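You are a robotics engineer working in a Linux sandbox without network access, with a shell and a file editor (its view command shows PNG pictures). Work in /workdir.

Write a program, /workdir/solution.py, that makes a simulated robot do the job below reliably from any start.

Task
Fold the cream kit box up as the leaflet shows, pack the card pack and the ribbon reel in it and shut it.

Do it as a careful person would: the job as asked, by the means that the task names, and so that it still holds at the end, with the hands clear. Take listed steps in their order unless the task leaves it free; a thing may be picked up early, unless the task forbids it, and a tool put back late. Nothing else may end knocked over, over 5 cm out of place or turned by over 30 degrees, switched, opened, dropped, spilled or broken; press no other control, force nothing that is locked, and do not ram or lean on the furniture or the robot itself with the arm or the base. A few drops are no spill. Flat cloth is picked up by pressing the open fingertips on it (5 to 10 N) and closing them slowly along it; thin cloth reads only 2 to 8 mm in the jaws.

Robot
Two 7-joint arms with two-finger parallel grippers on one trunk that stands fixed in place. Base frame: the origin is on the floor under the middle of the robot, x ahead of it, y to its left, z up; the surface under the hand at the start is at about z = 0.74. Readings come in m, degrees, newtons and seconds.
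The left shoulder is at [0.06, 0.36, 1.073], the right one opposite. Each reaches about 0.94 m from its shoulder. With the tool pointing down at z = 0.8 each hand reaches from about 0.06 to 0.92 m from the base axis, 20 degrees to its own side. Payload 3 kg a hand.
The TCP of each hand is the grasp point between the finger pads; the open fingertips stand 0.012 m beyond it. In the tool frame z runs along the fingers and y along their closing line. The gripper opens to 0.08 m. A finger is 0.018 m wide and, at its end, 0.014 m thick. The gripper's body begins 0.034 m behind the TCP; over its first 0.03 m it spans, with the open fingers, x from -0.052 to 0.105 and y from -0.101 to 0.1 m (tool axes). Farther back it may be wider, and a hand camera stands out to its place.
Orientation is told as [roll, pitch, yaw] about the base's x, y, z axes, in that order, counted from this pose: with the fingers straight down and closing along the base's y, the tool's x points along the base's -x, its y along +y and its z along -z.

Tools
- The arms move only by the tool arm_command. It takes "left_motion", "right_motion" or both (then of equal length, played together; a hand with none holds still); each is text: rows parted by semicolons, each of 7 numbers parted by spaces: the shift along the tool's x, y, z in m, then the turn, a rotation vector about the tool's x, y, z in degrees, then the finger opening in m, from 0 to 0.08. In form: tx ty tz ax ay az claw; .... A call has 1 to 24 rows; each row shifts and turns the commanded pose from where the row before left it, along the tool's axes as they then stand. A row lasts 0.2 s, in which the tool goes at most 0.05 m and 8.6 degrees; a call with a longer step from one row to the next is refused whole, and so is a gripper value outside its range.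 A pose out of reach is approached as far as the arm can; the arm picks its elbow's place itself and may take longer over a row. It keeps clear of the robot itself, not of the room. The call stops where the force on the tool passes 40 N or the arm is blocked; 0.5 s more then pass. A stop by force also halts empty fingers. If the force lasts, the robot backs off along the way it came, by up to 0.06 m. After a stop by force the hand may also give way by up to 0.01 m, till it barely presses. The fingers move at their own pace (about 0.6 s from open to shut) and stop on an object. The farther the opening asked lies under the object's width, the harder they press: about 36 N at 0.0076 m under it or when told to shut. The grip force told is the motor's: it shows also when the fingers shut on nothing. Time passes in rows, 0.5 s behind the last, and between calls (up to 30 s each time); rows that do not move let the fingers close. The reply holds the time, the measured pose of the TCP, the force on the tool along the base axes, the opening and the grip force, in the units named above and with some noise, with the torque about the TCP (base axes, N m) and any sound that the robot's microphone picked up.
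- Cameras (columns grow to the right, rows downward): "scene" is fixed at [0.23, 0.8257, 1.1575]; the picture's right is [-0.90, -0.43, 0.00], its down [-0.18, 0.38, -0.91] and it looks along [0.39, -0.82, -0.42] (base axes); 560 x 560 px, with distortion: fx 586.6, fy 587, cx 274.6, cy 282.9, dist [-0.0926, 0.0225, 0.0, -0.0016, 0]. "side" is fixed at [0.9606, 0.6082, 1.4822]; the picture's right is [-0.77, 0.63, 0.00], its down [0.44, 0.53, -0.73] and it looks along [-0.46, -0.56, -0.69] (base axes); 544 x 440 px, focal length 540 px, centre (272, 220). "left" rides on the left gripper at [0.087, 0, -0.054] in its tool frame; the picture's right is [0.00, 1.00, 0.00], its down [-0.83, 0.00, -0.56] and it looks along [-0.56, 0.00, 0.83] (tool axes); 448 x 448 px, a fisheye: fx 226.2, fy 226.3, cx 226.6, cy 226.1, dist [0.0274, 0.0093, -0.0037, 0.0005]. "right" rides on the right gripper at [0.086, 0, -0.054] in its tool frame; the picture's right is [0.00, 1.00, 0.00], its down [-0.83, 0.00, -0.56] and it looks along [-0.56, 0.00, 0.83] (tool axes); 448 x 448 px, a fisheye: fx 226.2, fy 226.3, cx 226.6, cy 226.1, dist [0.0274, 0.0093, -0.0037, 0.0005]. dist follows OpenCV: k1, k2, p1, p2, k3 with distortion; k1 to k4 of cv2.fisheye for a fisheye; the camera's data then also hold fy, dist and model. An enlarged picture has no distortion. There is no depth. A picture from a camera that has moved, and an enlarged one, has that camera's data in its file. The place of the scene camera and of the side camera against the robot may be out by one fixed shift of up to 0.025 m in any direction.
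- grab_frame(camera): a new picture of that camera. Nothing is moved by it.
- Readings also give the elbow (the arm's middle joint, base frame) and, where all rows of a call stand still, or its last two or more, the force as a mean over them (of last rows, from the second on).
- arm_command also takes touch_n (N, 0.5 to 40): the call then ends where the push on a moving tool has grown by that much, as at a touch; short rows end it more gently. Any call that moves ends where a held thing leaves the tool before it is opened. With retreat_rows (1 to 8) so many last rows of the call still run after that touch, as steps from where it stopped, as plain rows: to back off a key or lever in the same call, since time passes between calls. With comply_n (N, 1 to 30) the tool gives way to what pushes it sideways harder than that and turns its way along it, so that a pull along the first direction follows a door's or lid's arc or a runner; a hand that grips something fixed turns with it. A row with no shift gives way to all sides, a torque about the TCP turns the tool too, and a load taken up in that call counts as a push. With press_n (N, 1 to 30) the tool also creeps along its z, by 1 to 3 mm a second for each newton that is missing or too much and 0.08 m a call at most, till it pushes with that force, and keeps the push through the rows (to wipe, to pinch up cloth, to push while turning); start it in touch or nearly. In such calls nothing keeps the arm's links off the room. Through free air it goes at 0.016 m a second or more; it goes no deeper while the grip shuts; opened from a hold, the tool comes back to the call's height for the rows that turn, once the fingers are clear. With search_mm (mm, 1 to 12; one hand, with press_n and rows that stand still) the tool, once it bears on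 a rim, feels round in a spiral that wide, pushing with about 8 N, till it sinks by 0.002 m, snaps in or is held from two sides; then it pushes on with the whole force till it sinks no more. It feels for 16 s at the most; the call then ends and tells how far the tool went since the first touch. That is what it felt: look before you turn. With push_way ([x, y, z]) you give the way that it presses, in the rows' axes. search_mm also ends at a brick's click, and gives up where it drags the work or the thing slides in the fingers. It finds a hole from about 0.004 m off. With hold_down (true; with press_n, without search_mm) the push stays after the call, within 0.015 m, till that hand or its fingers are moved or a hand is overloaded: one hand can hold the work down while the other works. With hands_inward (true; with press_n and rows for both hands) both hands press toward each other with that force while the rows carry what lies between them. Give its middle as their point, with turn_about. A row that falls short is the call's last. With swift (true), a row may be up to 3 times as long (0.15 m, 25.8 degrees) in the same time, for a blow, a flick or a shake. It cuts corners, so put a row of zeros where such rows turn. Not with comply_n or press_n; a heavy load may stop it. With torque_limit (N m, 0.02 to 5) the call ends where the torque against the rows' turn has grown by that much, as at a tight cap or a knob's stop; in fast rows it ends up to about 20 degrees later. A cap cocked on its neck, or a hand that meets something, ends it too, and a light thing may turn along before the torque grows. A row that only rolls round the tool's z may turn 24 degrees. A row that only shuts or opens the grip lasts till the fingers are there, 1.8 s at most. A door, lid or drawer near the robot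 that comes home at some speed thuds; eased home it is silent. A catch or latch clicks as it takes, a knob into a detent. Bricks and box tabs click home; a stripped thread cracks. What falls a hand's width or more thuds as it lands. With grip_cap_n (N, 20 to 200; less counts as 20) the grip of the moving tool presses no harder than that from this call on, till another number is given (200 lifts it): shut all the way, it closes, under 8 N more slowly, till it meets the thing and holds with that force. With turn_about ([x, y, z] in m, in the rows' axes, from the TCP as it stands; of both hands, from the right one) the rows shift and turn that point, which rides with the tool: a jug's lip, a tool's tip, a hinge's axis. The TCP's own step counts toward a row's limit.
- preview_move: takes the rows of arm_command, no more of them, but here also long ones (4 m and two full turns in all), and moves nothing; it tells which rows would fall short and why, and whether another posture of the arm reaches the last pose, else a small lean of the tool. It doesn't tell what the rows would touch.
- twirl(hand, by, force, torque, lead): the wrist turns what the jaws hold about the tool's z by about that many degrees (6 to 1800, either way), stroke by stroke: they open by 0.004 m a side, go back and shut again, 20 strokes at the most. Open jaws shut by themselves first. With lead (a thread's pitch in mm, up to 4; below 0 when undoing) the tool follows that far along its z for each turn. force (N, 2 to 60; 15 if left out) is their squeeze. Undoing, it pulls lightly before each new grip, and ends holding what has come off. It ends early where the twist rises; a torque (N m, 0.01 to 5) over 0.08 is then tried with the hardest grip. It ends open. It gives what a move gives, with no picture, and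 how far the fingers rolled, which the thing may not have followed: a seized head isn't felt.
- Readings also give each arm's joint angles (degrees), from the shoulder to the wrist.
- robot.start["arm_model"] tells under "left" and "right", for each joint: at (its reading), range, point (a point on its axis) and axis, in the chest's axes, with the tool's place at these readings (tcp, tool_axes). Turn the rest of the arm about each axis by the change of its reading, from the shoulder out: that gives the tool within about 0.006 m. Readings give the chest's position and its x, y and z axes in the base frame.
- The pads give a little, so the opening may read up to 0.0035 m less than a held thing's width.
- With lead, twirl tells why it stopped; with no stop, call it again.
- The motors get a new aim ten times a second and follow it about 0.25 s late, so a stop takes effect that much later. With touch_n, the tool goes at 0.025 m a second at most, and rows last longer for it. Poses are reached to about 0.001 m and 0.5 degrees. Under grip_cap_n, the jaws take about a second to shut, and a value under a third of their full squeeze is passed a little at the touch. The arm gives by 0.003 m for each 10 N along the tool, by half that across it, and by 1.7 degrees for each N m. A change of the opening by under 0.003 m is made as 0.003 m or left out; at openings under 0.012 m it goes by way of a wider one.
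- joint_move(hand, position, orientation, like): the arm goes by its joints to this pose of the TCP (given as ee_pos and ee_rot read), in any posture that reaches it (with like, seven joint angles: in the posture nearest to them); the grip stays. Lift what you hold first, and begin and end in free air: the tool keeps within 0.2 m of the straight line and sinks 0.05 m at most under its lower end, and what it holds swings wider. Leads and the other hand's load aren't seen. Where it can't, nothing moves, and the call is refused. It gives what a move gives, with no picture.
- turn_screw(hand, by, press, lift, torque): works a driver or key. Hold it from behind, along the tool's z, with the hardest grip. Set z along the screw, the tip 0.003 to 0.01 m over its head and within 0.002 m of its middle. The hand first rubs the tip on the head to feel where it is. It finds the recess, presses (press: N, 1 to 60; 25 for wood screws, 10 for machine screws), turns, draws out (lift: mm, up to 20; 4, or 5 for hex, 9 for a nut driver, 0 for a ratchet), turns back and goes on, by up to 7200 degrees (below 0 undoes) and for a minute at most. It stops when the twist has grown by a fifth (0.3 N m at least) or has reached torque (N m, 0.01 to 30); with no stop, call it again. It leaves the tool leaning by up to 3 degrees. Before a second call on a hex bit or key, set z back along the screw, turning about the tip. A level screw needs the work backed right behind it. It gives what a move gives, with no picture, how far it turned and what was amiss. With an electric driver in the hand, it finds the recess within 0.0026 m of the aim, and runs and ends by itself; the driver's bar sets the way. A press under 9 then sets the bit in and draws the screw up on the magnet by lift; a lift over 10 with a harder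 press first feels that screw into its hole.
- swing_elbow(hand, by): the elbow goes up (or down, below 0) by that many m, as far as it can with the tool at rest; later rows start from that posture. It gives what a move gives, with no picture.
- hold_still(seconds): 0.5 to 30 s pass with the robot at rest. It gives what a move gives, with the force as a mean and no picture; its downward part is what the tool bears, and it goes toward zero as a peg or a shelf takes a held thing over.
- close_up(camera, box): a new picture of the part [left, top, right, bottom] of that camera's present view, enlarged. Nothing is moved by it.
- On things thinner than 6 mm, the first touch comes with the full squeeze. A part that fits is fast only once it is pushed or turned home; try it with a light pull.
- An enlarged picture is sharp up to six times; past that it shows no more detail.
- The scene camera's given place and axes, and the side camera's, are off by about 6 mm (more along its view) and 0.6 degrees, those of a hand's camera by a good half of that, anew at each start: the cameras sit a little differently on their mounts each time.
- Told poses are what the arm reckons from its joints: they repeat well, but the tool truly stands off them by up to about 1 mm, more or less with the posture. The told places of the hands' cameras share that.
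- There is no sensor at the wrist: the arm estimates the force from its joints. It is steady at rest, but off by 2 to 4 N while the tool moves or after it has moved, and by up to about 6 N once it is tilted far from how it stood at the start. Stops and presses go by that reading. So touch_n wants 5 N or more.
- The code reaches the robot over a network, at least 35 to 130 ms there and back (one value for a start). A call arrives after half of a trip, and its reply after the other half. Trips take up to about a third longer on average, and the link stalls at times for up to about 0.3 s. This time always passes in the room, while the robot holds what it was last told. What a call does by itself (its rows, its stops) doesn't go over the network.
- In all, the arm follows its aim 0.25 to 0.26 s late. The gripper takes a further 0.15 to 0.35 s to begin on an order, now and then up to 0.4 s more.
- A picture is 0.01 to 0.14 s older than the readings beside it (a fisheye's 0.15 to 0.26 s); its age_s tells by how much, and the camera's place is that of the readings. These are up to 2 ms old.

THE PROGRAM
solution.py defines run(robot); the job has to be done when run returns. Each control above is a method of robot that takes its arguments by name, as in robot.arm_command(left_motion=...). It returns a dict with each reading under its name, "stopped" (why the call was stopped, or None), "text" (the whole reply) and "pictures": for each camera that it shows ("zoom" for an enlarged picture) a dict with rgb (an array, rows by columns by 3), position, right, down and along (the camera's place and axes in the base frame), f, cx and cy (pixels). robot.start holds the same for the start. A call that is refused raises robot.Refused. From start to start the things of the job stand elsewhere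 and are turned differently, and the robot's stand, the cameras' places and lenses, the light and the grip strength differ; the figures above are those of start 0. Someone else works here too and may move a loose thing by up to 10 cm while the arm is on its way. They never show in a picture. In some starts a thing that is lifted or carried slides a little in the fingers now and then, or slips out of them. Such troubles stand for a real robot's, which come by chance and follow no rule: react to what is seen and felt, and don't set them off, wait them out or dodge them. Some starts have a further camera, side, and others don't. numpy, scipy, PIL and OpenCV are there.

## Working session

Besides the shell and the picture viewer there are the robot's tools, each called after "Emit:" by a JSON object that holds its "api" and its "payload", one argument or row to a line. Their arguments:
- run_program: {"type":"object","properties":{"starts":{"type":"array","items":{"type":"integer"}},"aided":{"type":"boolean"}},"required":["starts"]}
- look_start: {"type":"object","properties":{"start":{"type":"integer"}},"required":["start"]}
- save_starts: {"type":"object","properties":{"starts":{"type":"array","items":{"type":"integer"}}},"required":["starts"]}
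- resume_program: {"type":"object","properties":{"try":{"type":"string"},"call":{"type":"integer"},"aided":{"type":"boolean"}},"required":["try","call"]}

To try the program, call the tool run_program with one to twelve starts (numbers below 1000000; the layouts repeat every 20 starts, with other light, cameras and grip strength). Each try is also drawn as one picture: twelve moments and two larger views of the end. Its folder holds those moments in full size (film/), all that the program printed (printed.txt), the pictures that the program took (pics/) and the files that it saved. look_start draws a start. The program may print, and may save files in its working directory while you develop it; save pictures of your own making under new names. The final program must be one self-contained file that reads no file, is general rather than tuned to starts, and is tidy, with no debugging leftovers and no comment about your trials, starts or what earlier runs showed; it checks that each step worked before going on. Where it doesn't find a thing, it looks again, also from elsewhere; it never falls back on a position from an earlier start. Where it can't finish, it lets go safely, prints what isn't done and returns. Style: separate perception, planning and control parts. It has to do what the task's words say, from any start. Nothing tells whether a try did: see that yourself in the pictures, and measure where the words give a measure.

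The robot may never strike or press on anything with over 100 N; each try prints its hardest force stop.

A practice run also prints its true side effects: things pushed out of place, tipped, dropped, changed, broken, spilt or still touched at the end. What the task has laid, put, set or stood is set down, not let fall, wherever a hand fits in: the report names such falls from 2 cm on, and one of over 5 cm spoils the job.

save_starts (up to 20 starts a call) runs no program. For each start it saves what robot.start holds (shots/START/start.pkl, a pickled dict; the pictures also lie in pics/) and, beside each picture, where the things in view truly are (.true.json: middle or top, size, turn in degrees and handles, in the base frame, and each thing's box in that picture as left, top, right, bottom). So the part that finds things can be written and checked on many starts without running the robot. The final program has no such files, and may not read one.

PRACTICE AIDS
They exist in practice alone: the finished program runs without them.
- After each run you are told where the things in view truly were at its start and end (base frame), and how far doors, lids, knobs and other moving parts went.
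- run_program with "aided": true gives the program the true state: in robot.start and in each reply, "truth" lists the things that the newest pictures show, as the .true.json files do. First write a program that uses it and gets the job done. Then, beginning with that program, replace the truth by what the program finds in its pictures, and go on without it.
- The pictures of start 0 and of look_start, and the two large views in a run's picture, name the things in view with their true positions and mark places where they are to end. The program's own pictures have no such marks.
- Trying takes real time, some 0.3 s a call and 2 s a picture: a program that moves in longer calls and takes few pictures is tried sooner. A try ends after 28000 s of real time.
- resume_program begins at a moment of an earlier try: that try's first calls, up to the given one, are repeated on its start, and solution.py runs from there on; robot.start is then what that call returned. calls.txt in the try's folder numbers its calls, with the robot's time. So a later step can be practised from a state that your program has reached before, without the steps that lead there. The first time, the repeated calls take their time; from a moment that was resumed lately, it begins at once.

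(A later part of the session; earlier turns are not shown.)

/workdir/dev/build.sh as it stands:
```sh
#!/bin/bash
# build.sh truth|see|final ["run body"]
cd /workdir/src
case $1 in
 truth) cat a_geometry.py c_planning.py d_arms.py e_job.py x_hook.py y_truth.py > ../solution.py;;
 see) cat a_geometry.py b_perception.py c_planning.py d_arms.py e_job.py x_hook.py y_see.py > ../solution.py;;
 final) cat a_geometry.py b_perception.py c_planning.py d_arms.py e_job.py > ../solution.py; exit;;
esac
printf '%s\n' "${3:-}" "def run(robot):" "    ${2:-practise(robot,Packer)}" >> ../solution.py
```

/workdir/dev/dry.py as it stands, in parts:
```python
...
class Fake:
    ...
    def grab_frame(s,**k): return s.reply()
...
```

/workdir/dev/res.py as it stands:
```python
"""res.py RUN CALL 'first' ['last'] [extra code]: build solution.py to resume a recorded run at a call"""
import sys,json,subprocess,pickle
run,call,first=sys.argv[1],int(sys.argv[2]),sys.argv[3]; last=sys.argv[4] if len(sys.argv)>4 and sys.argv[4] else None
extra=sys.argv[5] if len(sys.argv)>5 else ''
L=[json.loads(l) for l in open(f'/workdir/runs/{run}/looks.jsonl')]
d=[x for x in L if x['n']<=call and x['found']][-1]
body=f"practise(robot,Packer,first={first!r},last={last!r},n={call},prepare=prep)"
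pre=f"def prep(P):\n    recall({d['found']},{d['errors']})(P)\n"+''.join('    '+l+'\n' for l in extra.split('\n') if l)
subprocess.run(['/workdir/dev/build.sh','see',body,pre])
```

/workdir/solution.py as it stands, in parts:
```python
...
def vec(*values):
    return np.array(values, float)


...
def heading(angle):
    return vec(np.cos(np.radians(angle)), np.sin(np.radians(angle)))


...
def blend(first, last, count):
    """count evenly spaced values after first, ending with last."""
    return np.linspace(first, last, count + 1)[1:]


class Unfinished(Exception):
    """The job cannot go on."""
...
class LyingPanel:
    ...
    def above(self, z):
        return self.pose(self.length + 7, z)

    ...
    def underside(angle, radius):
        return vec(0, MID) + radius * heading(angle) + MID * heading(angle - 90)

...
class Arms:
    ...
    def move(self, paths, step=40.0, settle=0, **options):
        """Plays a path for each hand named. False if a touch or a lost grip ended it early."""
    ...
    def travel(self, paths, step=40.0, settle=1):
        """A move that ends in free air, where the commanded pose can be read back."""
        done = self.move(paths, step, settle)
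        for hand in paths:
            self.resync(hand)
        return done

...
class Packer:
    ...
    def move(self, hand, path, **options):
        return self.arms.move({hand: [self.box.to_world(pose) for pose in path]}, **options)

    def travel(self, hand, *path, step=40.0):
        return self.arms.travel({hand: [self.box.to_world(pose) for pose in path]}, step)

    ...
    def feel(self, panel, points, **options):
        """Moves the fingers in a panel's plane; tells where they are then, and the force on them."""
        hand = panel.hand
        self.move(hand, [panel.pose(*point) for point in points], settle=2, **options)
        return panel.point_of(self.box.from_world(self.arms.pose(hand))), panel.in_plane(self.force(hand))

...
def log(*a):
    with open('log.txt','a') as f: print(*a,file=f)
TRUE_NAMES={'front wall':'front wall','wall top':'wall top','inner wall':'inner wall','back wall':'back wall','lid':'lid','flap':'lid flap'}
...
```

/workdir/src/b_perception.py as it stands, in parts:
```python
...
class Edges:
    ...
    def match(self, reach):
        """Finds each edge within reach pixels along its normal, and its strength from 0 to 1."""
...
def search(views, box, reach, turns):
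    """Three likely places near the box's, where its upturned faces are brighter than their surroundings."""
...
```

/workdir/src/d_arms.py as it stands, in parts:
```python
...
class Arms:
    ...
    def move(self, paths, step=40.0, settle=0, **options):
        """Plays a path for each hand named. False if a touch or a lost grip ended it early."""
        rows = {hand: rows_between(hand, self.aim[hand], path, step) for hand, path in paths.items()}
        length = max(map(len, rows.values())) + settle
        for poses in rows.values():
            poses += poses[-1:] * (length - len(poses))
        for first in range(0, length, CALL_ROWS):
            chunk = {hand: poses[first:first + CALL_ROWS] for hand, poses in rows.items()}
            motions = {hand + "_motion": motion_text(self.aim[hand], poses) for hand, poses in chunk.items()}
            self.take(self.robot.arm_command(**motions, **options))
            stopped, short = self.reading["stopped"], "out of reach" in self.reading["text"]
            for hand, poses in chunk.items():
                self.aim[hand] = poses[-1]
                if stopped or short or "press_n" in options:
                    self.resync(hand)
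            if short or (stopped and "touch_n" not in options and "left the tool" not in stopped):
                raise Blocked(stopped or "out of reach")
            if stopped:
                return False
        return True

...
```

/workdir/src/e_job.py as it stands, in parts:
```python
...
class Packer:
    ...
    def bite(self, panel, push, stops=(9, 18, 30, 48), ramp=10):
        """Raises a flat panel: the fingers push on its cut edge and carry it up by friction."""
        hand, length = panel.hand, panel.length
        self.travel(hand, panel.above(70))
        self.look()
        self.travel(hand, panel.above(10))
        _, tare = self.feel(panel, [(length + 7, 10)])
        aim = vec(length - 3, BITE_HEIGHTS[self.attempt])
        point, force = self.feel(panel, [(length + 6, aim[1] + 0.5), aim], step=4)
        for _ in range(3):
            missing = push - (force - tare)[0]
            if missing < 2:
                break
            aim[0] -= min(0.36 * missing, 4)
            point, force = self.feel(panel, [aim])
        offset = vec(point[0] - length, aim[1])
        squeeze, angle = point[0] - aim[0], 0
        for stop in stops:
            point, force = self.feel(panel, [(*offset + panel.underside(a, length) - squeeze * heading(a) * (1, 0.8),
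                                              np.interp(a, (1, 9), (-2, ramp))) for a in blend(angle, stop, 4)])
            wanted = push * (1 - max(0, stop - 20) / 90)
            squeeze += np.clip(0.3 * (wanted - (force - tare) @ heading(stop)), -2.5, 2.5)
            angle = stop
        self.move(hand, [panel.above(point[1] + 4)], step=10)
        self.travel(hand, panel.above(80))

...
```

Emit:
{"api": "resume_program", "payload": {
  "try": "064_start15",
  "call": 331,
  "aided": true
}}

```text
start 15: the program ran to its end; ended at 1025 s after 187 calls; force stops 1, the hardest at 40 N; side effects: none; picture: runs/065_start15/film.png
truly, at the start (base frame, m): cream kit box middle [0.422, 0.168, 0.741], turned 0.0 degrees; card pack middle [0.446, -0.186, 0.756], turned -76.0 degrees; cream kit box inside top [0.422, 0.17, 0.743], turned 0.0 degrees; ribbon reel middle [0.573, -0.162, 0.756], turned -79.0 degrees; leaflet middle [0.721, 0.217, 0.873], turned -101.0 degrees; cream kit box right back ear middle [0.534, 0.261, 0.741], turned to 0.0 degrees (shut 90.0, open 0.0); cream kit box right lid wing middle [0.523, 0.352, 0.741], turned to 0.0 degrees (shut 90.0, open 0.0); cream kit box right side middle [0.535, 0.168, 0.741], turned to -0.0 degrees (shut 90.0, open 0.0); cream kit box back wall middle [0.421, 0.261, 0.741], turned to -0.0 degrees (shut 90.0, open 0.0); cream kit box lid middle [0.421, 0.349, 0.741], turned to -0.0 degrees (shut 90.0, open 0.0); cream kit box lid flap middle [0.421, 0.433, 0.741], turned to 0.0 degrees (shut 90.0, open 0.0); goods board middle [0.515, -0.173, 0.744], turned -79.0 degrees; cream kit box right front ear middle [0.535, 0.076, 0.741], turned to -0.0 degrees (shut 90.0, open 0.0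); cream kit box left lid wing middle [0.319, 0.352, 0.741], turned to 0.0 degrees (shut 90.0, open 0.0); cream kit box left back ear middle [0.308, 0.26, 0.741], turned to 0.0 degrees (shut 90.0, open 0.0); cream kit box front wall middle [0.422, 0.075, 0.741], turned to -0.0 degrees (shut 90.0, open 0.0)
truly, at the end (base frame, m): cream kit box middle [0.43, 0.112, 0.741], turned -2.0 degrees; card pack middle [0.454, 0.115, 0.751], turned -2.0 degrees; cream kit box inside top [0.43, 0.114, 0.743], turned -2.0 degrees; ribbon reel middle [0.387, 0.117, 0.751], turned -82.0 degrees; cream kit box wall top middle [0.427, 0.049, 0.795], turned to 78.5 degrees (shut 90.0, open 0.0); cream kit box front wall middle [0.427, 0.045, 0.768], turned to 89.6 degrees (shut 90.0, open 0.0); cream kit box inner wall middle [0.427, 0.053, 0.77], turned to 100.6 degrees (shut 90.0, open 0.0); cream kit box lid flap middle [0.427, 0.057, 0.771], turned to 86.7 degrees (shut 90.0, open 0.0); cream kit box right front ear middle [0.484, 0.046, 0.768], turned to 89.6 degrees (shut 90.0, open 0.0); cream kit box left front ear middle [0.37, 0.051, 0.768], turned to 89.6 degrees (shut 90.0, open 0.0); cream kit box lid middle [0.43, 0.119, 0.794], turned to 93.0 degrees (shut 90.0, open 0.0); cream kit box right lid wing middle [0.512, 0.113, 0.774], turned to 88.0 degrees (shut 90.0, open 0.0); cream kit box left lid wing middle [0.348, 0.12, 0.774], turned to 89.3 degrees (shut 90.0, open 0.0); cream kit box right side middle [0.516, 0.109, 0.768], turned to 89.4 degrees (shut 90.0, open 0.0); cream kit box left side middle [0.343, 0.116, 0.768], turned to 89.4 degrees (shut 90.0, open 0.0); cream kit box back wall middle [0.433, 0.18, 0.768], turned to 87.7 degrees (shut 90.0, open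 0.0)
truly, parts that move: cream kit box right back ear turns from 90 (shut) to 0 (open) degrees: 0 at the start, -14.6 to 145.1 on the way, 89.7 at the end; cream kit box right lid wing turns from 90 (shut) to 0 (open) degrees: 0 at the start, 0 to 147.1 on the way, 88 at the end; cream kit box right side turns from 90 (shut) to 0 (open) degrees: -0 at the start, -0 to 143.2 on the way, 89.4 at the end; cream kit box back wall turns from 90 (shut) to 0 (open) degrees: -0 at the start, -4.5 to 88.1 on the way, 87.7 at the end; cream kit box lid turns from 90 (shut) to 0 (open) degrees: -0 at the start, -1 to 93 on the way, 93 at the end; cream kit box lid flap turns from 90 (shut) to 0 (open) degrees: 0 at the start, 0 to 100.1 on the way, 86.7 at the end; cream kit box right front ear turns from 90 (shut) to 0 (open) degrees: -0 at the start, -14.4 to 145.4 on the way, 89.6 at the end; cream kit box left lid wing turns from 90 (shut) to 0 (open) degrees: 0 at the start, 0 to 150.5 on the way, 89.3 at the end
```

```bash
cd /workdir && cat runs/065_start15/log.txt
```

```text
   #334 !  arm; short by 0.022 m and 0.0 degrees) / stopped in row 1 (left hand): the arm was blocked (arm near the other arm); the commanded pose is now the measured one
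[1.1, -20.5, -0.1, 158.2, -0.1, 42.4, -70.1] [45.1, 9.5, 0.4, 132.5, -0.1, 38.2, -43.0]
  #346 PARK (428.2,123.0,-1.3) FW=89 WT=93 IW=92 ns=89 nfe=90 nbe=85 fs=89 ffe=90 fbe=86 fw=86 s0.94 err[ 0.8 -0.  -0. ]  
== #346 t=680 fold the lid's near wing
  #372 look (433.2,122.6,-0.3) nw=16 s0.76 err[1.6 0.3 0.2]  
  #387 PARK (432.5,123.2,-0.2) nw=88 s0.91 err[ 0.6  0.  -0.1]  
== #387 t=758 crease the lid's flap
  #410 look (432.0,122.5,-0.6) F=19 s0.81 err[1.8 0.3 0.3]  
  #421 PARK (430.3,119.8,-0.6) F=56 s0.89 err[ 0.8 -0.2  0. ]  
== #421 t=814 raise the back wall
  #451 PARK (428.9,116.2,-1.0) BW=42 F=51 s0.87 err[ 0.7 -0.1 -0. ] F:51/46 
== #451 t=882 pack the card pack
  #453 card r380 [ 446.2 -185.5  764. ] yaw14 m0.04 err[0.2 0.5 0. ] -0 tilt0
  #455 card r130 [ 446.2 -186.6  764. ] yaw14 m0.02 err[ 0.2 -0.6  0. ] -0 tilt0
  #461 card r60 [453.3 118.  826.7] yaw85 m0.12 err[ 0.3 -1.  -0.3] -4 tilt0
  #470 PARK (428.9,116.5,-1.1)  s0.93 err[ 0.6 -0.2 -0. ]  
  #470 card r70 [453.4 118.8 759. ] yaw89 m0.01 err[ 0.4 -1.2  0. ] -0 tilt0
== #470 t=918 pack the ribbon reel
  #472 ribb r380 [ 574.1 -161.4  764. ] yaw0 m0.03 err[1.1 0.6 0. ] -11 tilt0
  #474 ribb r130 [ 574.5 -161.7  764. ] yaw0 m0.02 err[1.5 0.3 0. ] -11 tilt0
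  #480 ribb r60 [387.4 121.7 827.2] yaw0 m0.04 err[ 1.4 -0.3  0.2] -10 tilt0
  #489 PARK (429.1,116.4,-1.1)  s0.91 err[ 0.8 -0.3 -0. ]  
  #489 ribb r70 [386.  119.2 759. ] yaw0 m0.09 err[ 0.  -0.8  0. ] -10 tilt0
== #489 t=955 shut the lid
  #518 PARK (429.5,112.7,-2.4) BW=88 L=92 F=84 s0.80 err[-0.2  0.3  0. ]  
== #518 end (429.8,112.3,-2.4) FW=90 WT=78 IW=101 BW=88 L=93 F=87 ns=89 nfe=90 nbe=90 nw=89 fs=89 ffe=90 fbe=90 fw=88
```

```bash
cd /workdir && cat > /tmp/exp.py <<'E'
def probe(P,panel,push,h,tilts,rows,upto=9,each=True):
    hand,length=panel.hand,panel.length
    P.travel(hand,panel.above(70)); P.travel(hand,panel.above(10))
    _,tare=P.feel(panel,[(length+7,10)]); aim=vec(length-3,h)
    def show(tag,point,force):
        REC.grab_frame(camera=hand); T=REC.T
        log(tag,point,force-tare,'wing',T[TRUE_NAMES[panel.name]]['now'],'lid',T['lid']['now'],'tilt',T['cream kit box']['tilt'])
    point,force=P.feel(panel,[(length+6,h+0.5),aim],step=4); show('in',point,force)
    for _ in range(3):
        missing=push-(force-tare)[0]
        if missing<2: break
        aim[0]-=min(0.36*missing,4); point,force=P.feel(panel,[aim]); show('push',point,force)
    offset=vec(point[0]-length,aim[1]); squeeze=point[0]-aim[0]
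    pts=[(*offset+panel.underside(a,length)-squeeze*heading(a)*(1,0.8),np.interp(a,*tilts)) for a in blend(0,upto,rows)]
    for p in ([[p] for p in pts] if each else [pts]):
        point,force=P.feel(panel,p); show(f'row {np.round(p[-1],1)}',point,force)
    P.move(hand,[panel.above(point[1]+4)],step=10); P.travel(hand,panel.above(80)); show('out',point,force)
E
cat > dev/exp.sh <<'E'
#!/bin/bash
# exp.sh RUN CALL 'code with P' : resume build that runs only the given code (helpers in /tmp/exp.py)
cd /workdir; python dev/res.py $1 $2 "shut" "" "$3
raise Unfinished('end')"
python - <<'F'
s=open('/workdir/solution.py').read(); open('/workdir/solution.py','w').write(s+open('/tmp/exp.py').read())
F
E
chmod +x dev/exp.sh; dev/exp.sh 064_start0 278 "P.holder=RIGHT
probe(P,WINGS[FAR],9,-1,((1,9),(-2,10)),4,each=False)
probe(P,WINGS[FAR],9,-1,((1,9),(-2,10)),8)"
```

```text
(no output)
```

Emit:
{"api": "resume_program", "payload": {
  "try": "064_start0",
  "call": 278,
  "aided": true
}}

```text
start 0: the program ran to its end; ended at 623 s after 41 calls; force stops 0; side effects: kitbox left dust is still touched; picture: runs/066_start0/film.png
truly, at the start (base frame, m): cream kit box middle [0.623, 0.159, 0.741], turned 29.0 degrees; card pack middle [0.593, -0.164, 0.756], turned -85.0 degrees; cream kit box inside top [0.623, 0.16, 0.743], turned 29.0 degrees; ribbon reel middle [0.723, -0.16, 0.756], turned -88.0 degrees; cream kit box right lid wing middle [0.622, 0.369, 0.741], turned to 0.0 degrees (shut 90.0, open 0.0); cream kit box right back ear middle [0.677, 0.295, 0.741], turned to 0.0 degrees (shut 90.0, open 0.0); cream kit box back wall middle [0.578, 0.24, 0.741], turned to -0.0 degrees (shut 90.0, open 0.0); cream kit box lid middle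 [0.535, 0.317, 0.741], turned to -0.0 degrees (shut 90.0, open 0.0); goods board middle [0.663, -0.162, 0.744], turned -88.0 degrees; cream kit box right side middle [0.722, 0.215, 0.741], turned to -0.0 degrees (shut 90.0, open 0.0); cream kit box lid flap middle [0.494, 0.39, 0.741], turned to 0.0 degrees (shut 90.0, open 0.0); cream kit box left lid wing middle [0.444, 0.27, 0.741], turned to 0.0 degrees (shut 90.0, open 0.0); cream kit box left back ear middle [0.48, 0.184, 0.741], turned to 0.0 degrees (shut 90.0, open 0.0); cream kit box right front ear middle [0.767, 0.134, 0.741], turned to -0.0 degrees (shut 90.0, open 0.0); cream kit box left side middle [0.525, 0.103, 0.741], turned to -0.0 degrees (shut 90.0, open 0.0); leaflet middle [0.901, 0.15, 0.873], turned -81.0 degrees
truly, at the end (base frame, m): cream kit box middle [0.491, 0.105, 0.742], turned 1.0 degrees; card pack middle [0.593, -0.164, 0.756], turned -85.0 degrees; cream kit box inside top [0.491, 0.106, 0.743], turned 1.0 degrees; ribbon reel middle [0.723, -0.16, 0.756], turned -88.0 degrees; cream kit box left lid wing middle [0.386, 0.287, 0.741], turned to 0.1 degrees (shut 90.0, open 0.0); cream kit box lid middle [0.488, 0.286, 0.741], turned to 0.2 degrees (shut 90.0, open 0.0); cream kit box left back ear middle [0.432, 0.169, 0.769], turned to 85.8 degrees (shut 90.0, open 0.0); cream kit box back wall middle [0.489, 0.198, 0.742], turned to -0.2 degrees (shut 90.0, open 0.0); cream kit box right lid wing middle [0.589, 0.29, 0.742], turned to 1.4 degrees (shut 90.0, open 0.0); cream kit box lid flap middle [0.486, 0.369, 0.742], turned to 0.1 degrees (shut 90.0, open 0.0); cream kit box right back ear middle [0.547, 0.172, 0.769], turned to 83.0 degrees (shut 90.0, open 0.0);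 cream kit box left side middle [0.403, 0.103, 0.768], turned to 88.7 degrees (shut 90.0, open 0.0); cream kit box right side middle [0.578, 0.106, 0.768], turned to 88.7 degrees (shut 90.0, open 0.0); cream kit box left front ear middle [0.434, 0.04, 0.769], turned to 89.6 degrees (shut 90.0, open 0.0); cream kit box inner wall middle [0.492, 0.045, 0.77], turned to 100.2 degrees (shut 90.0, open 0.0); cream kit box wall top middle [0.492, 0.041, 0.795], turned to 78.9 degrees (shut 90.0, open 0.0)
truly, parts that move: cream kit box right lid wing turns from 90 (shut) to 0 (open) degrees: 0 at the start, -0.1 to 1.6 on the way, 1.4 at the end; cream kit box right back ear turns from 90 (shut) to 0 (open) degrees: 0 at the start, -12.9 to 143.9 on the way, 83 at the end; cream kit box back wall turns from 90 (shut) to 0 (open) degrees: -0 at the start, -3.7 to 0.3 on the way, -0.2 at the end; cream kit box lid turns from 90 (shut) to 0 (open) degrees: -0 at the start, -0.3 to 2.7 on the way, 0.2 at the end; cream kit box right side turns from 90 (shut) to 0 (open) degrees: -0 at the start, -0 to 142.4 on the way, 88.7 at the end; cream kit box lid flap turns from 90 (shut) to 0 (open) degrees: 0 at the start, 0 to 0.1 on the way, 0.1 at the end; cream kit box left lid wing turns from 90 (shut) to 0 (open) degrees: 0 at the start, 0 to 1 on the way, 0.1 at the end; cream kit box left back ear turns from 90 (shut) to 0 (open) degrees: 0 at the start, -25 to 145.3 on the way, 85.8 at the end
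```

```bash
cd /workdir && cat runs/066_start0/log.txt
```

```text
in [43.7 -0.1] [ 5.5 -0.4] wing 1.0 lid 0.6 tilt 0
push [43.6 -0. ] [ 8.  -1.1] wing 1.0 lid 0.6 tilt 0
row [40.   5.6 10. ] [39.4  5.3] [ 0.7 -2.2] wing -0.1 lid 0.5 tilt 0
out [39.4  5.3] [ 0.7 -2.2] wing -0.1 lid 0.5 tilt 0
in [43.4  0.2] [4.2 2.6] wing -0.1 lid 0.5 tilt 0
push [42.9  0.3] [7.9 1.9] wing -0.0 lid 0.4 tilt 0
row [39.8 -0.2 -1.8] [42.5  0.8] [7.8 1.1] wing -0.0 lid 0.4 tilt 0
row [39.8  0.6 -0.1] [41.9  1.6] [ 8.1 -1.3] wing 0.8 lid 0.3 tilt 0
row [39.8  1.5  1.6] [42.   1.9] [5.  0.1] wing 1.1 lid 0.3 tilt 0
row [39.8  2.3  3.2] [42.   2.2] [ 6.1 -1.1] wing 1.3 lid 0.3 tilt 0
row [39.7  3.1  4.9] [41.8  3.2] [ 4.8 -0.7] wing 1.4 lid 0.3 tilt 0
row [39.7  3.9  6.6] [41.6  4. ] [ 5.4 -0.7] wing 1.5 lid 0.3 tilt 1
row [39.6  4.8  8.3] [41.8  4.7] [4.3 0.1] wing 1.5 lid 0.3 tilt 1
row [39.5  5.6 10. ] [41.6  6. ] [6.4 0.1] wing 1.6 lid 0.2 tilt 1
out [41.6  6. ] [6.4 0.1] wing 1.4 lid 0.2 tilt 0
FAIL #318 Unfinished('end') ['prep:1751'] 
   (490.6,112.1,0.9) WT=79 IW=100 ns=89 nfe=90 nbe=86 fs=89 fbe=83 
   [-5.4, 25.5, 8.7, 123.6, 14.4, 29.6, -10.2] [58.6, 50.1, -2.5, 99.7, -33.1, 7.4, 33.4] [1.1, 2.7, 0.8] [-1.8, -2.5, 26.7]
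```

```bash
cd /workdir && dev/exp.sh 064_start0 278 "P.holder=RIGHT
probe(P,WINGS[FAR],9,-1,((1,9),(-2,10)),8)
probe(P,WINGS[FAR],9,-1,((1,9),(-2,10)),12,each=False)
probe(P,WINGS[FAR],9,-1,((1,9),(-2,10)),4,each=False)
probe(P,WINGS[FAR],9,-1,((1,9),(-2,10)),12,each=False)"
```

```text
(no output)
```

Emit:
{"api": "resume_program", "payload": {
  "try": "064_start0",
  "call": 278,
  "aided": true
}}

```text
start 0: the program ran to its end; ended at 652 s after 69 calls; force stops 0; side effects: kitbox left dust is still touched; picture: runs/067_start0/film.png
truly, at the start (base frame, m): cream kit box middle [0.623, 0.159, 0.741], turned 29.0 degrees; card pack middle [0.593, -0.164, 0.756], turned -85.0 degrees; cream kit box inside top [0.623, 0.16, 0.743], turned 29.0 degrees; ribbon reel middle [0.723, -0.16, 0.756], turned -88.0 degrees; cream kit box right lid wing middle [0.622, 0.369, 0.741], turned to 0.0 degrees (shut 90.0, open 0.0); cream kit box right back ear middle [0.677, 0.295, 0.741], turned to 0.0 degrees (shut 90.0, open 0.0); cream kit box back wall middle [0.578, 0.24, 0.741], turned to -0.0 degrees (shut 90.0, open 0.0); cream kit box lid middle [0.535, 0.317, 0.741], turned to -0.0 degrees (shut 90.0, open 0.0); goods board middle [0.663, -0.162, 0.744], turned -88.0 degrees; cream kit box right side middle [0.722, 0.215, 0.741], turned to -0.0 degrees (shut 90.0, open 0.0); cream kit box lid flap middle [0.494, 0.39, 0.741], turned to 0.0 degrees (shut 90.0, open 0.0); cream kit box left lid wing middle [0.444, 0.27, 0.741], turned to 0.0 degrees (shut 90.0, open 0.0); cream kit box left back ear middle [0.48, 0.184, 0.741], turned to 0.0 degrees (shut 90.0, open 0.0); cream kit box right front ear middle [0.767, 0.134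, 0.741], turned to -0.0 degrees (shut 90.0, open 0.0); cream kit box left side middle [0.525, 0.103, 0.741], turned to -0.0 degrees (shut 90.0, open 0.0); leaflet middle [0.901, 0.15, 0.873], turned -81.0 degrees
truly, at the end (base frame, m): cream kit box middle [0.491, 0.106, 0.742], turned 2.0 degrees; card pack middle [0.593, -0.164, 0.756], turned -85.0 degrees; cream kit box inside top [0.491, 0.107, 0.743], turned 2.0 degrees; ribbon reel middle [0.723, -0.16, 0.756], turned -88.0 degrees; cream kit box left lid wing middle [0.385, 0.287, 0.741], turned to 0.1 degrees (shut 90.0, open 0.0); cream kit box lid middle [0.487, 0.287, 0.741], turned to 0.1 degrees (shut 90.0, open 0.0); cream kit box left back ear middle [0.432, 0.169, 0.769], turned to 85.8 degrees (shut 90.0, open 0.0); cream kit box back wall middle [0.489, 0.199, 0.742], turned to -0.1 degrees (shut 90.0, open 0.0); cream kit box right lid wing middle [0.588, 0.293, 0.742], turned to 1.2 degrees (shut 90.0, open 0.0); cream kit box lid flap middle [0.484, 0.37, 0.742], turned to 0.1 degrees (shut 90.0, open 0.0); cream kit box right back ear middle [0.548, 0.174, 0.769], turned to 83.0 degrees (shut 90.0, open 0.0); cream kit box left side middle [0.404, 0.103, 0.768], turned to 88.7 degrees (shut 90.0, open 0.0); cream kit box right side middle [0.578, 0.108, 0.768], turned to 88.7 degrees (shut 90.0, open 0.0); cream kit box inner wall middle [0.493, 0.046, 0.77], turned to 100.3 degrees (shut 90.0, open 0.0); cream kit box wall top middle [0.493, 0.042, 0.795], turned to 78.8 degrees (shut 90.0, open 0.0); cream kit box front wall middle [0.493, 0.039, 0.768], turned to 89.6 degrees (shut 90.0, open 0.0)
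truly, parts that move: cream kit box right lid wing turns from 90 (shut) to 0 (open) degrees: 0 at the start, 0 to 2.8 on the way, 1.2 at the end; cream kit box right back ear turns from 90 (shut) to 0 (open) degrees: 0 at the start, 0 to 83.1 on the way, 83 at the end; cream kit box back wall turns from 90 (shut) to 0 (open) degrees: -0 at the start, -0.9 to -0 on the way, -0.1 at the end; cream kit box lid turns from 90 (shut) to 0 (open) degrees: -0 at the start, -0 to 0.7 on the way, 0.1 at the end; cream kit box right side turns from 90 (shut) to 0 (open) degrees: -0 at the start, -0 to 88.7 on the way, 88.7 at the end; cream kit box lid flap turns from 90 (shut) to 0 (open) degrees: 0 at the start, 0 to 0.1 on the way, 0.1 at the end; cream kit box left lid wing turns from 90 (shut) to 0 (open) degrees: 0 at the start, 0 to 1.2 on the way, 0.1 at the end; cream kit box left back ear turns from 90 (shut) to 0 (open) degrees: 0 at the start, 0 to 85.8 on the way, 85.8 at the end
```

```bash
cd /workdir && head -32 runs/067_start0/log.txt
```

```text
in [43.9  0.2] [5.  0.3] wing 1.0 lid 0.7 tilt 0
push [43.9  0.3] [ 7.5 -0.8] wing 1.0 lid 0.7 tilt 0
row [40.1 -0.2 -1.8] [43.7  0.7] [ 8.  -2.5] wing 1.6 lid 0.6 tilt 0
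row [40.1  0.6 -0.1] [43.2  1. ] [ 9.1 -1.3] wing 1.8 lid 0.5 tilt 0
row [40.1  1.4  1.6] [43.2  1.8] [ 9.  -1.7] wing 1.9 lid 0.5 tilt 0
row [40.1  2.3  3.2] [42.2  2.7] [ 8.9 -2.4] wing 1.8 lid 0.5 tilt 0
row [40.   3.1  4.9] [42.1  2.9] [ 6.  -1.3] wing 1.8 lid 0.5 tilt 0
row [40.   3.9  6.6] [42.4  4.2] [ 6.6 -0.7] wing 1.8 lid 0.5 tilt 0
row [39.9  4.7  8.3] [42.4  4.9] [ 5.6 -2.5] wing 1.8 lid 0.5 tilt 1
row [39.8  5.5 10. ] [42.2  6. ] [ 7.8 -3. ] wing 2.0 lid 0.4 tilt 1
out [42.2  6. ] [ 7.8 -3. ] wing 1.3 lid 0.4 tilt 0
in [43.  -0.2] [2.5 2.6] wing 1.2 lid 0.4 tilt 0
push [42.8 -0.1] [7.5 0.5] wing 1.3 lid 0.4 tilt 0
row [38.9  5.5 10. ] [41.2  7.2] [ 6.5 -0.7] wing 2.4 lid 0.2 tilt 1
out [41.2  7.2] [ 6.5 -0.7] wing 1.3 lid 0.2 tilt 0
in [42.7 -0.1] [1.5 3.4] wing 1.3 lid 0.2 tilt 0
push [41.8  0.2] [6.5 1.4] wing 1.2 lid 0.1 tilt 0
push [41.7  0.1] [9.1 0.7] wing 1.3 lid 0.1 tilt 0
row [37.6  5.5 10. ] [40.6  6.4] [6.9 0.1] wing 2.8 lid 0.2 tilt 1
out [40.6  6.4] [6.9 0.1] wing 1.2 lid 0.1 tilt 0
in [41.7  0.1] [1.2 1.6] wing 1.1 lid 0.1 tilt 0
push [41.3  0.2] [6.6 0.2] wing 1.1 lid 0.1 tilt 0
push [41.3  0.4] [ 8.9 -0.1] wing 1.7 lid 0.1 tilt 0
row [37.6  5.5 10. ] [40.2  6.3] [ 6.  -0.3] wing 2.8 lid 0.1 tilt 1
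out [40.2  6.3] [ 6.  -0.3] wing 1.2 lid 0.1 tilt 0
FAIL #346 Unfinished('end') ['prep:1753'] 
   (491.4,105.6,1.6) FW=90 WT=79 IW=100 ns=89 nbe=86 fs=89 fbe=83 
   [-5.2, 25.5, 8.6, 123.6, 14.4, 29.5, -10.2] [58.6, 50.1, -2.4, 99.8, -33.0, 7.4, 33.4] [0.2, 2.1, 0.2] [-2.7, -1.2, 27.1]
```

```bash
cd /workdir && sed -i 's/for a in blend(angle, stop, 4)\])/for a in blend(angle, stop, 10)])/' src/e_job.py && grep -n "blend(angle, stop" src/e_job.py && cat > dev/sum.py <<'E'
"""sum.py RUN: what was unusual in each start of a run"""
import sys,glob,re,collections
for d in sorted(glob.glob(f'/workdir/runs/{sys.argv[1]}_*')):
    L=open(d+'/log.txt').read().split('\n')
    st=[re.sub(r'== #\d+ t=\d+ ','',l) for l in L if re.match(r'== #\d+ t=',l)]
    rep=[f'{k}x{v}' for k,v in collections.Counter(st).items() if v>1]
    sup=[(float(m[1]),l.split()[0]) for l in L if (m:=re.search(r' s(\d\.\d\d) ',l))]
    err=[(max(abs(float(v)) for v in m[1].split()[:2]),l.split()[0]) for l in L if (m:=re.search(r's\d\.\d\d err\[(.*?)\]',l)) and 'survey' not in l]
    print('---',d.split('/')[-1],next((l.strip() for l in L if 'edge ' in l and 'goal' in l),''),'minsup',min(sup,default=None),'maxerr',max(err,default=None),rep)
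    for i,l in enumerate(L):
        if any(k in l for k in ('BLOCKED','LOST','FAIL',' end ')) or (' ! ' in l and 'click, click' not in l and 'left the tool' not in l) or re.search(r'r(380|130|60) None',l): print('  ',l.strip()[:170])
        if 'FAIL' in l: print('  ',L[i+1].strip())
E
python dev/sum.py 064; dev/build.sh see
```

```text
129:                                              np.interp(a, (1, 9), (-2, ramp))) for a in blend(angle, stop, 10)])
--- 064_start0 edge 377.0 goal [485.  90.   0.] minsup (0.64, '#128') maxerr (2.7, '#71') ["fold the lid's far wingx3"]
   == #552 end (493.3,88.3,3.0) FW=90 WT=78 IW=101 BW=88 L=93 F=87 ns=89 nfe=90 nbe=90 nw=88 fs=89 ffe=90 fbe=90 fw=88
--- 064_start15 edge 227.0 goal [420. 115.  -3.] minsup (0.77, '#3') maxerr (1.1, '#145') []
   #272 ! stopped in row 1 (left hand): the force on the tool passed its limit at 40 N (the readings are from after the stop); the commanded pose is now the measured one
   #327 ! stopped in row 5 (left hand): the arm was blocked (arm near the other arm); the commanded pose is now the measured one
   BLOCKED #327 stopped in row 5 (left hand): the arm was blocked (arm near  ['fold_near_wing:1464', 'hold:1240', 'approach:1231']
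   #329 ! right hand out of reach, approached as far as the arm can: row 4 (row 4: the arm would meet the other arm; short by 0.006 m and 0.0 degrees)
   #330 !  arm; short by 0.022 m and 0.0 degrees) / stopped in row 1 (left hand): the arm was blocked (arm near the other arm); the commanded pose is now the measured one
   #331 !  arm; short by 0.022 m and 0.0 degrees) / stopped in row 1 (left hand): the arm was blocked (arm near the other arm); the commanded pose is now the measured one
   FAIL #331 Unfinished('the hands cannot be drawn back') ['carry_out:1618', 'park:1212']
   (427.4,123.1,-1.3) FW=90 WT=79 IW=100 ns=89 nfe=90 nbe=85 fs=89 ffe=90 fbe=86 fw=88
--- 064_start6 edge 227.0 goal [495. 120.   0.] minsup (0.53, '#122') maxerr (3.5, '#122') []
   == #462 end (497.7,115.6,0.2) FW=90 WT=81 IW=98 BW=88 L=93 F=86 ns=90 nfe=90 nbe=90 nw=88 fs=90 ffe=90 fbe=90 fw=88
```

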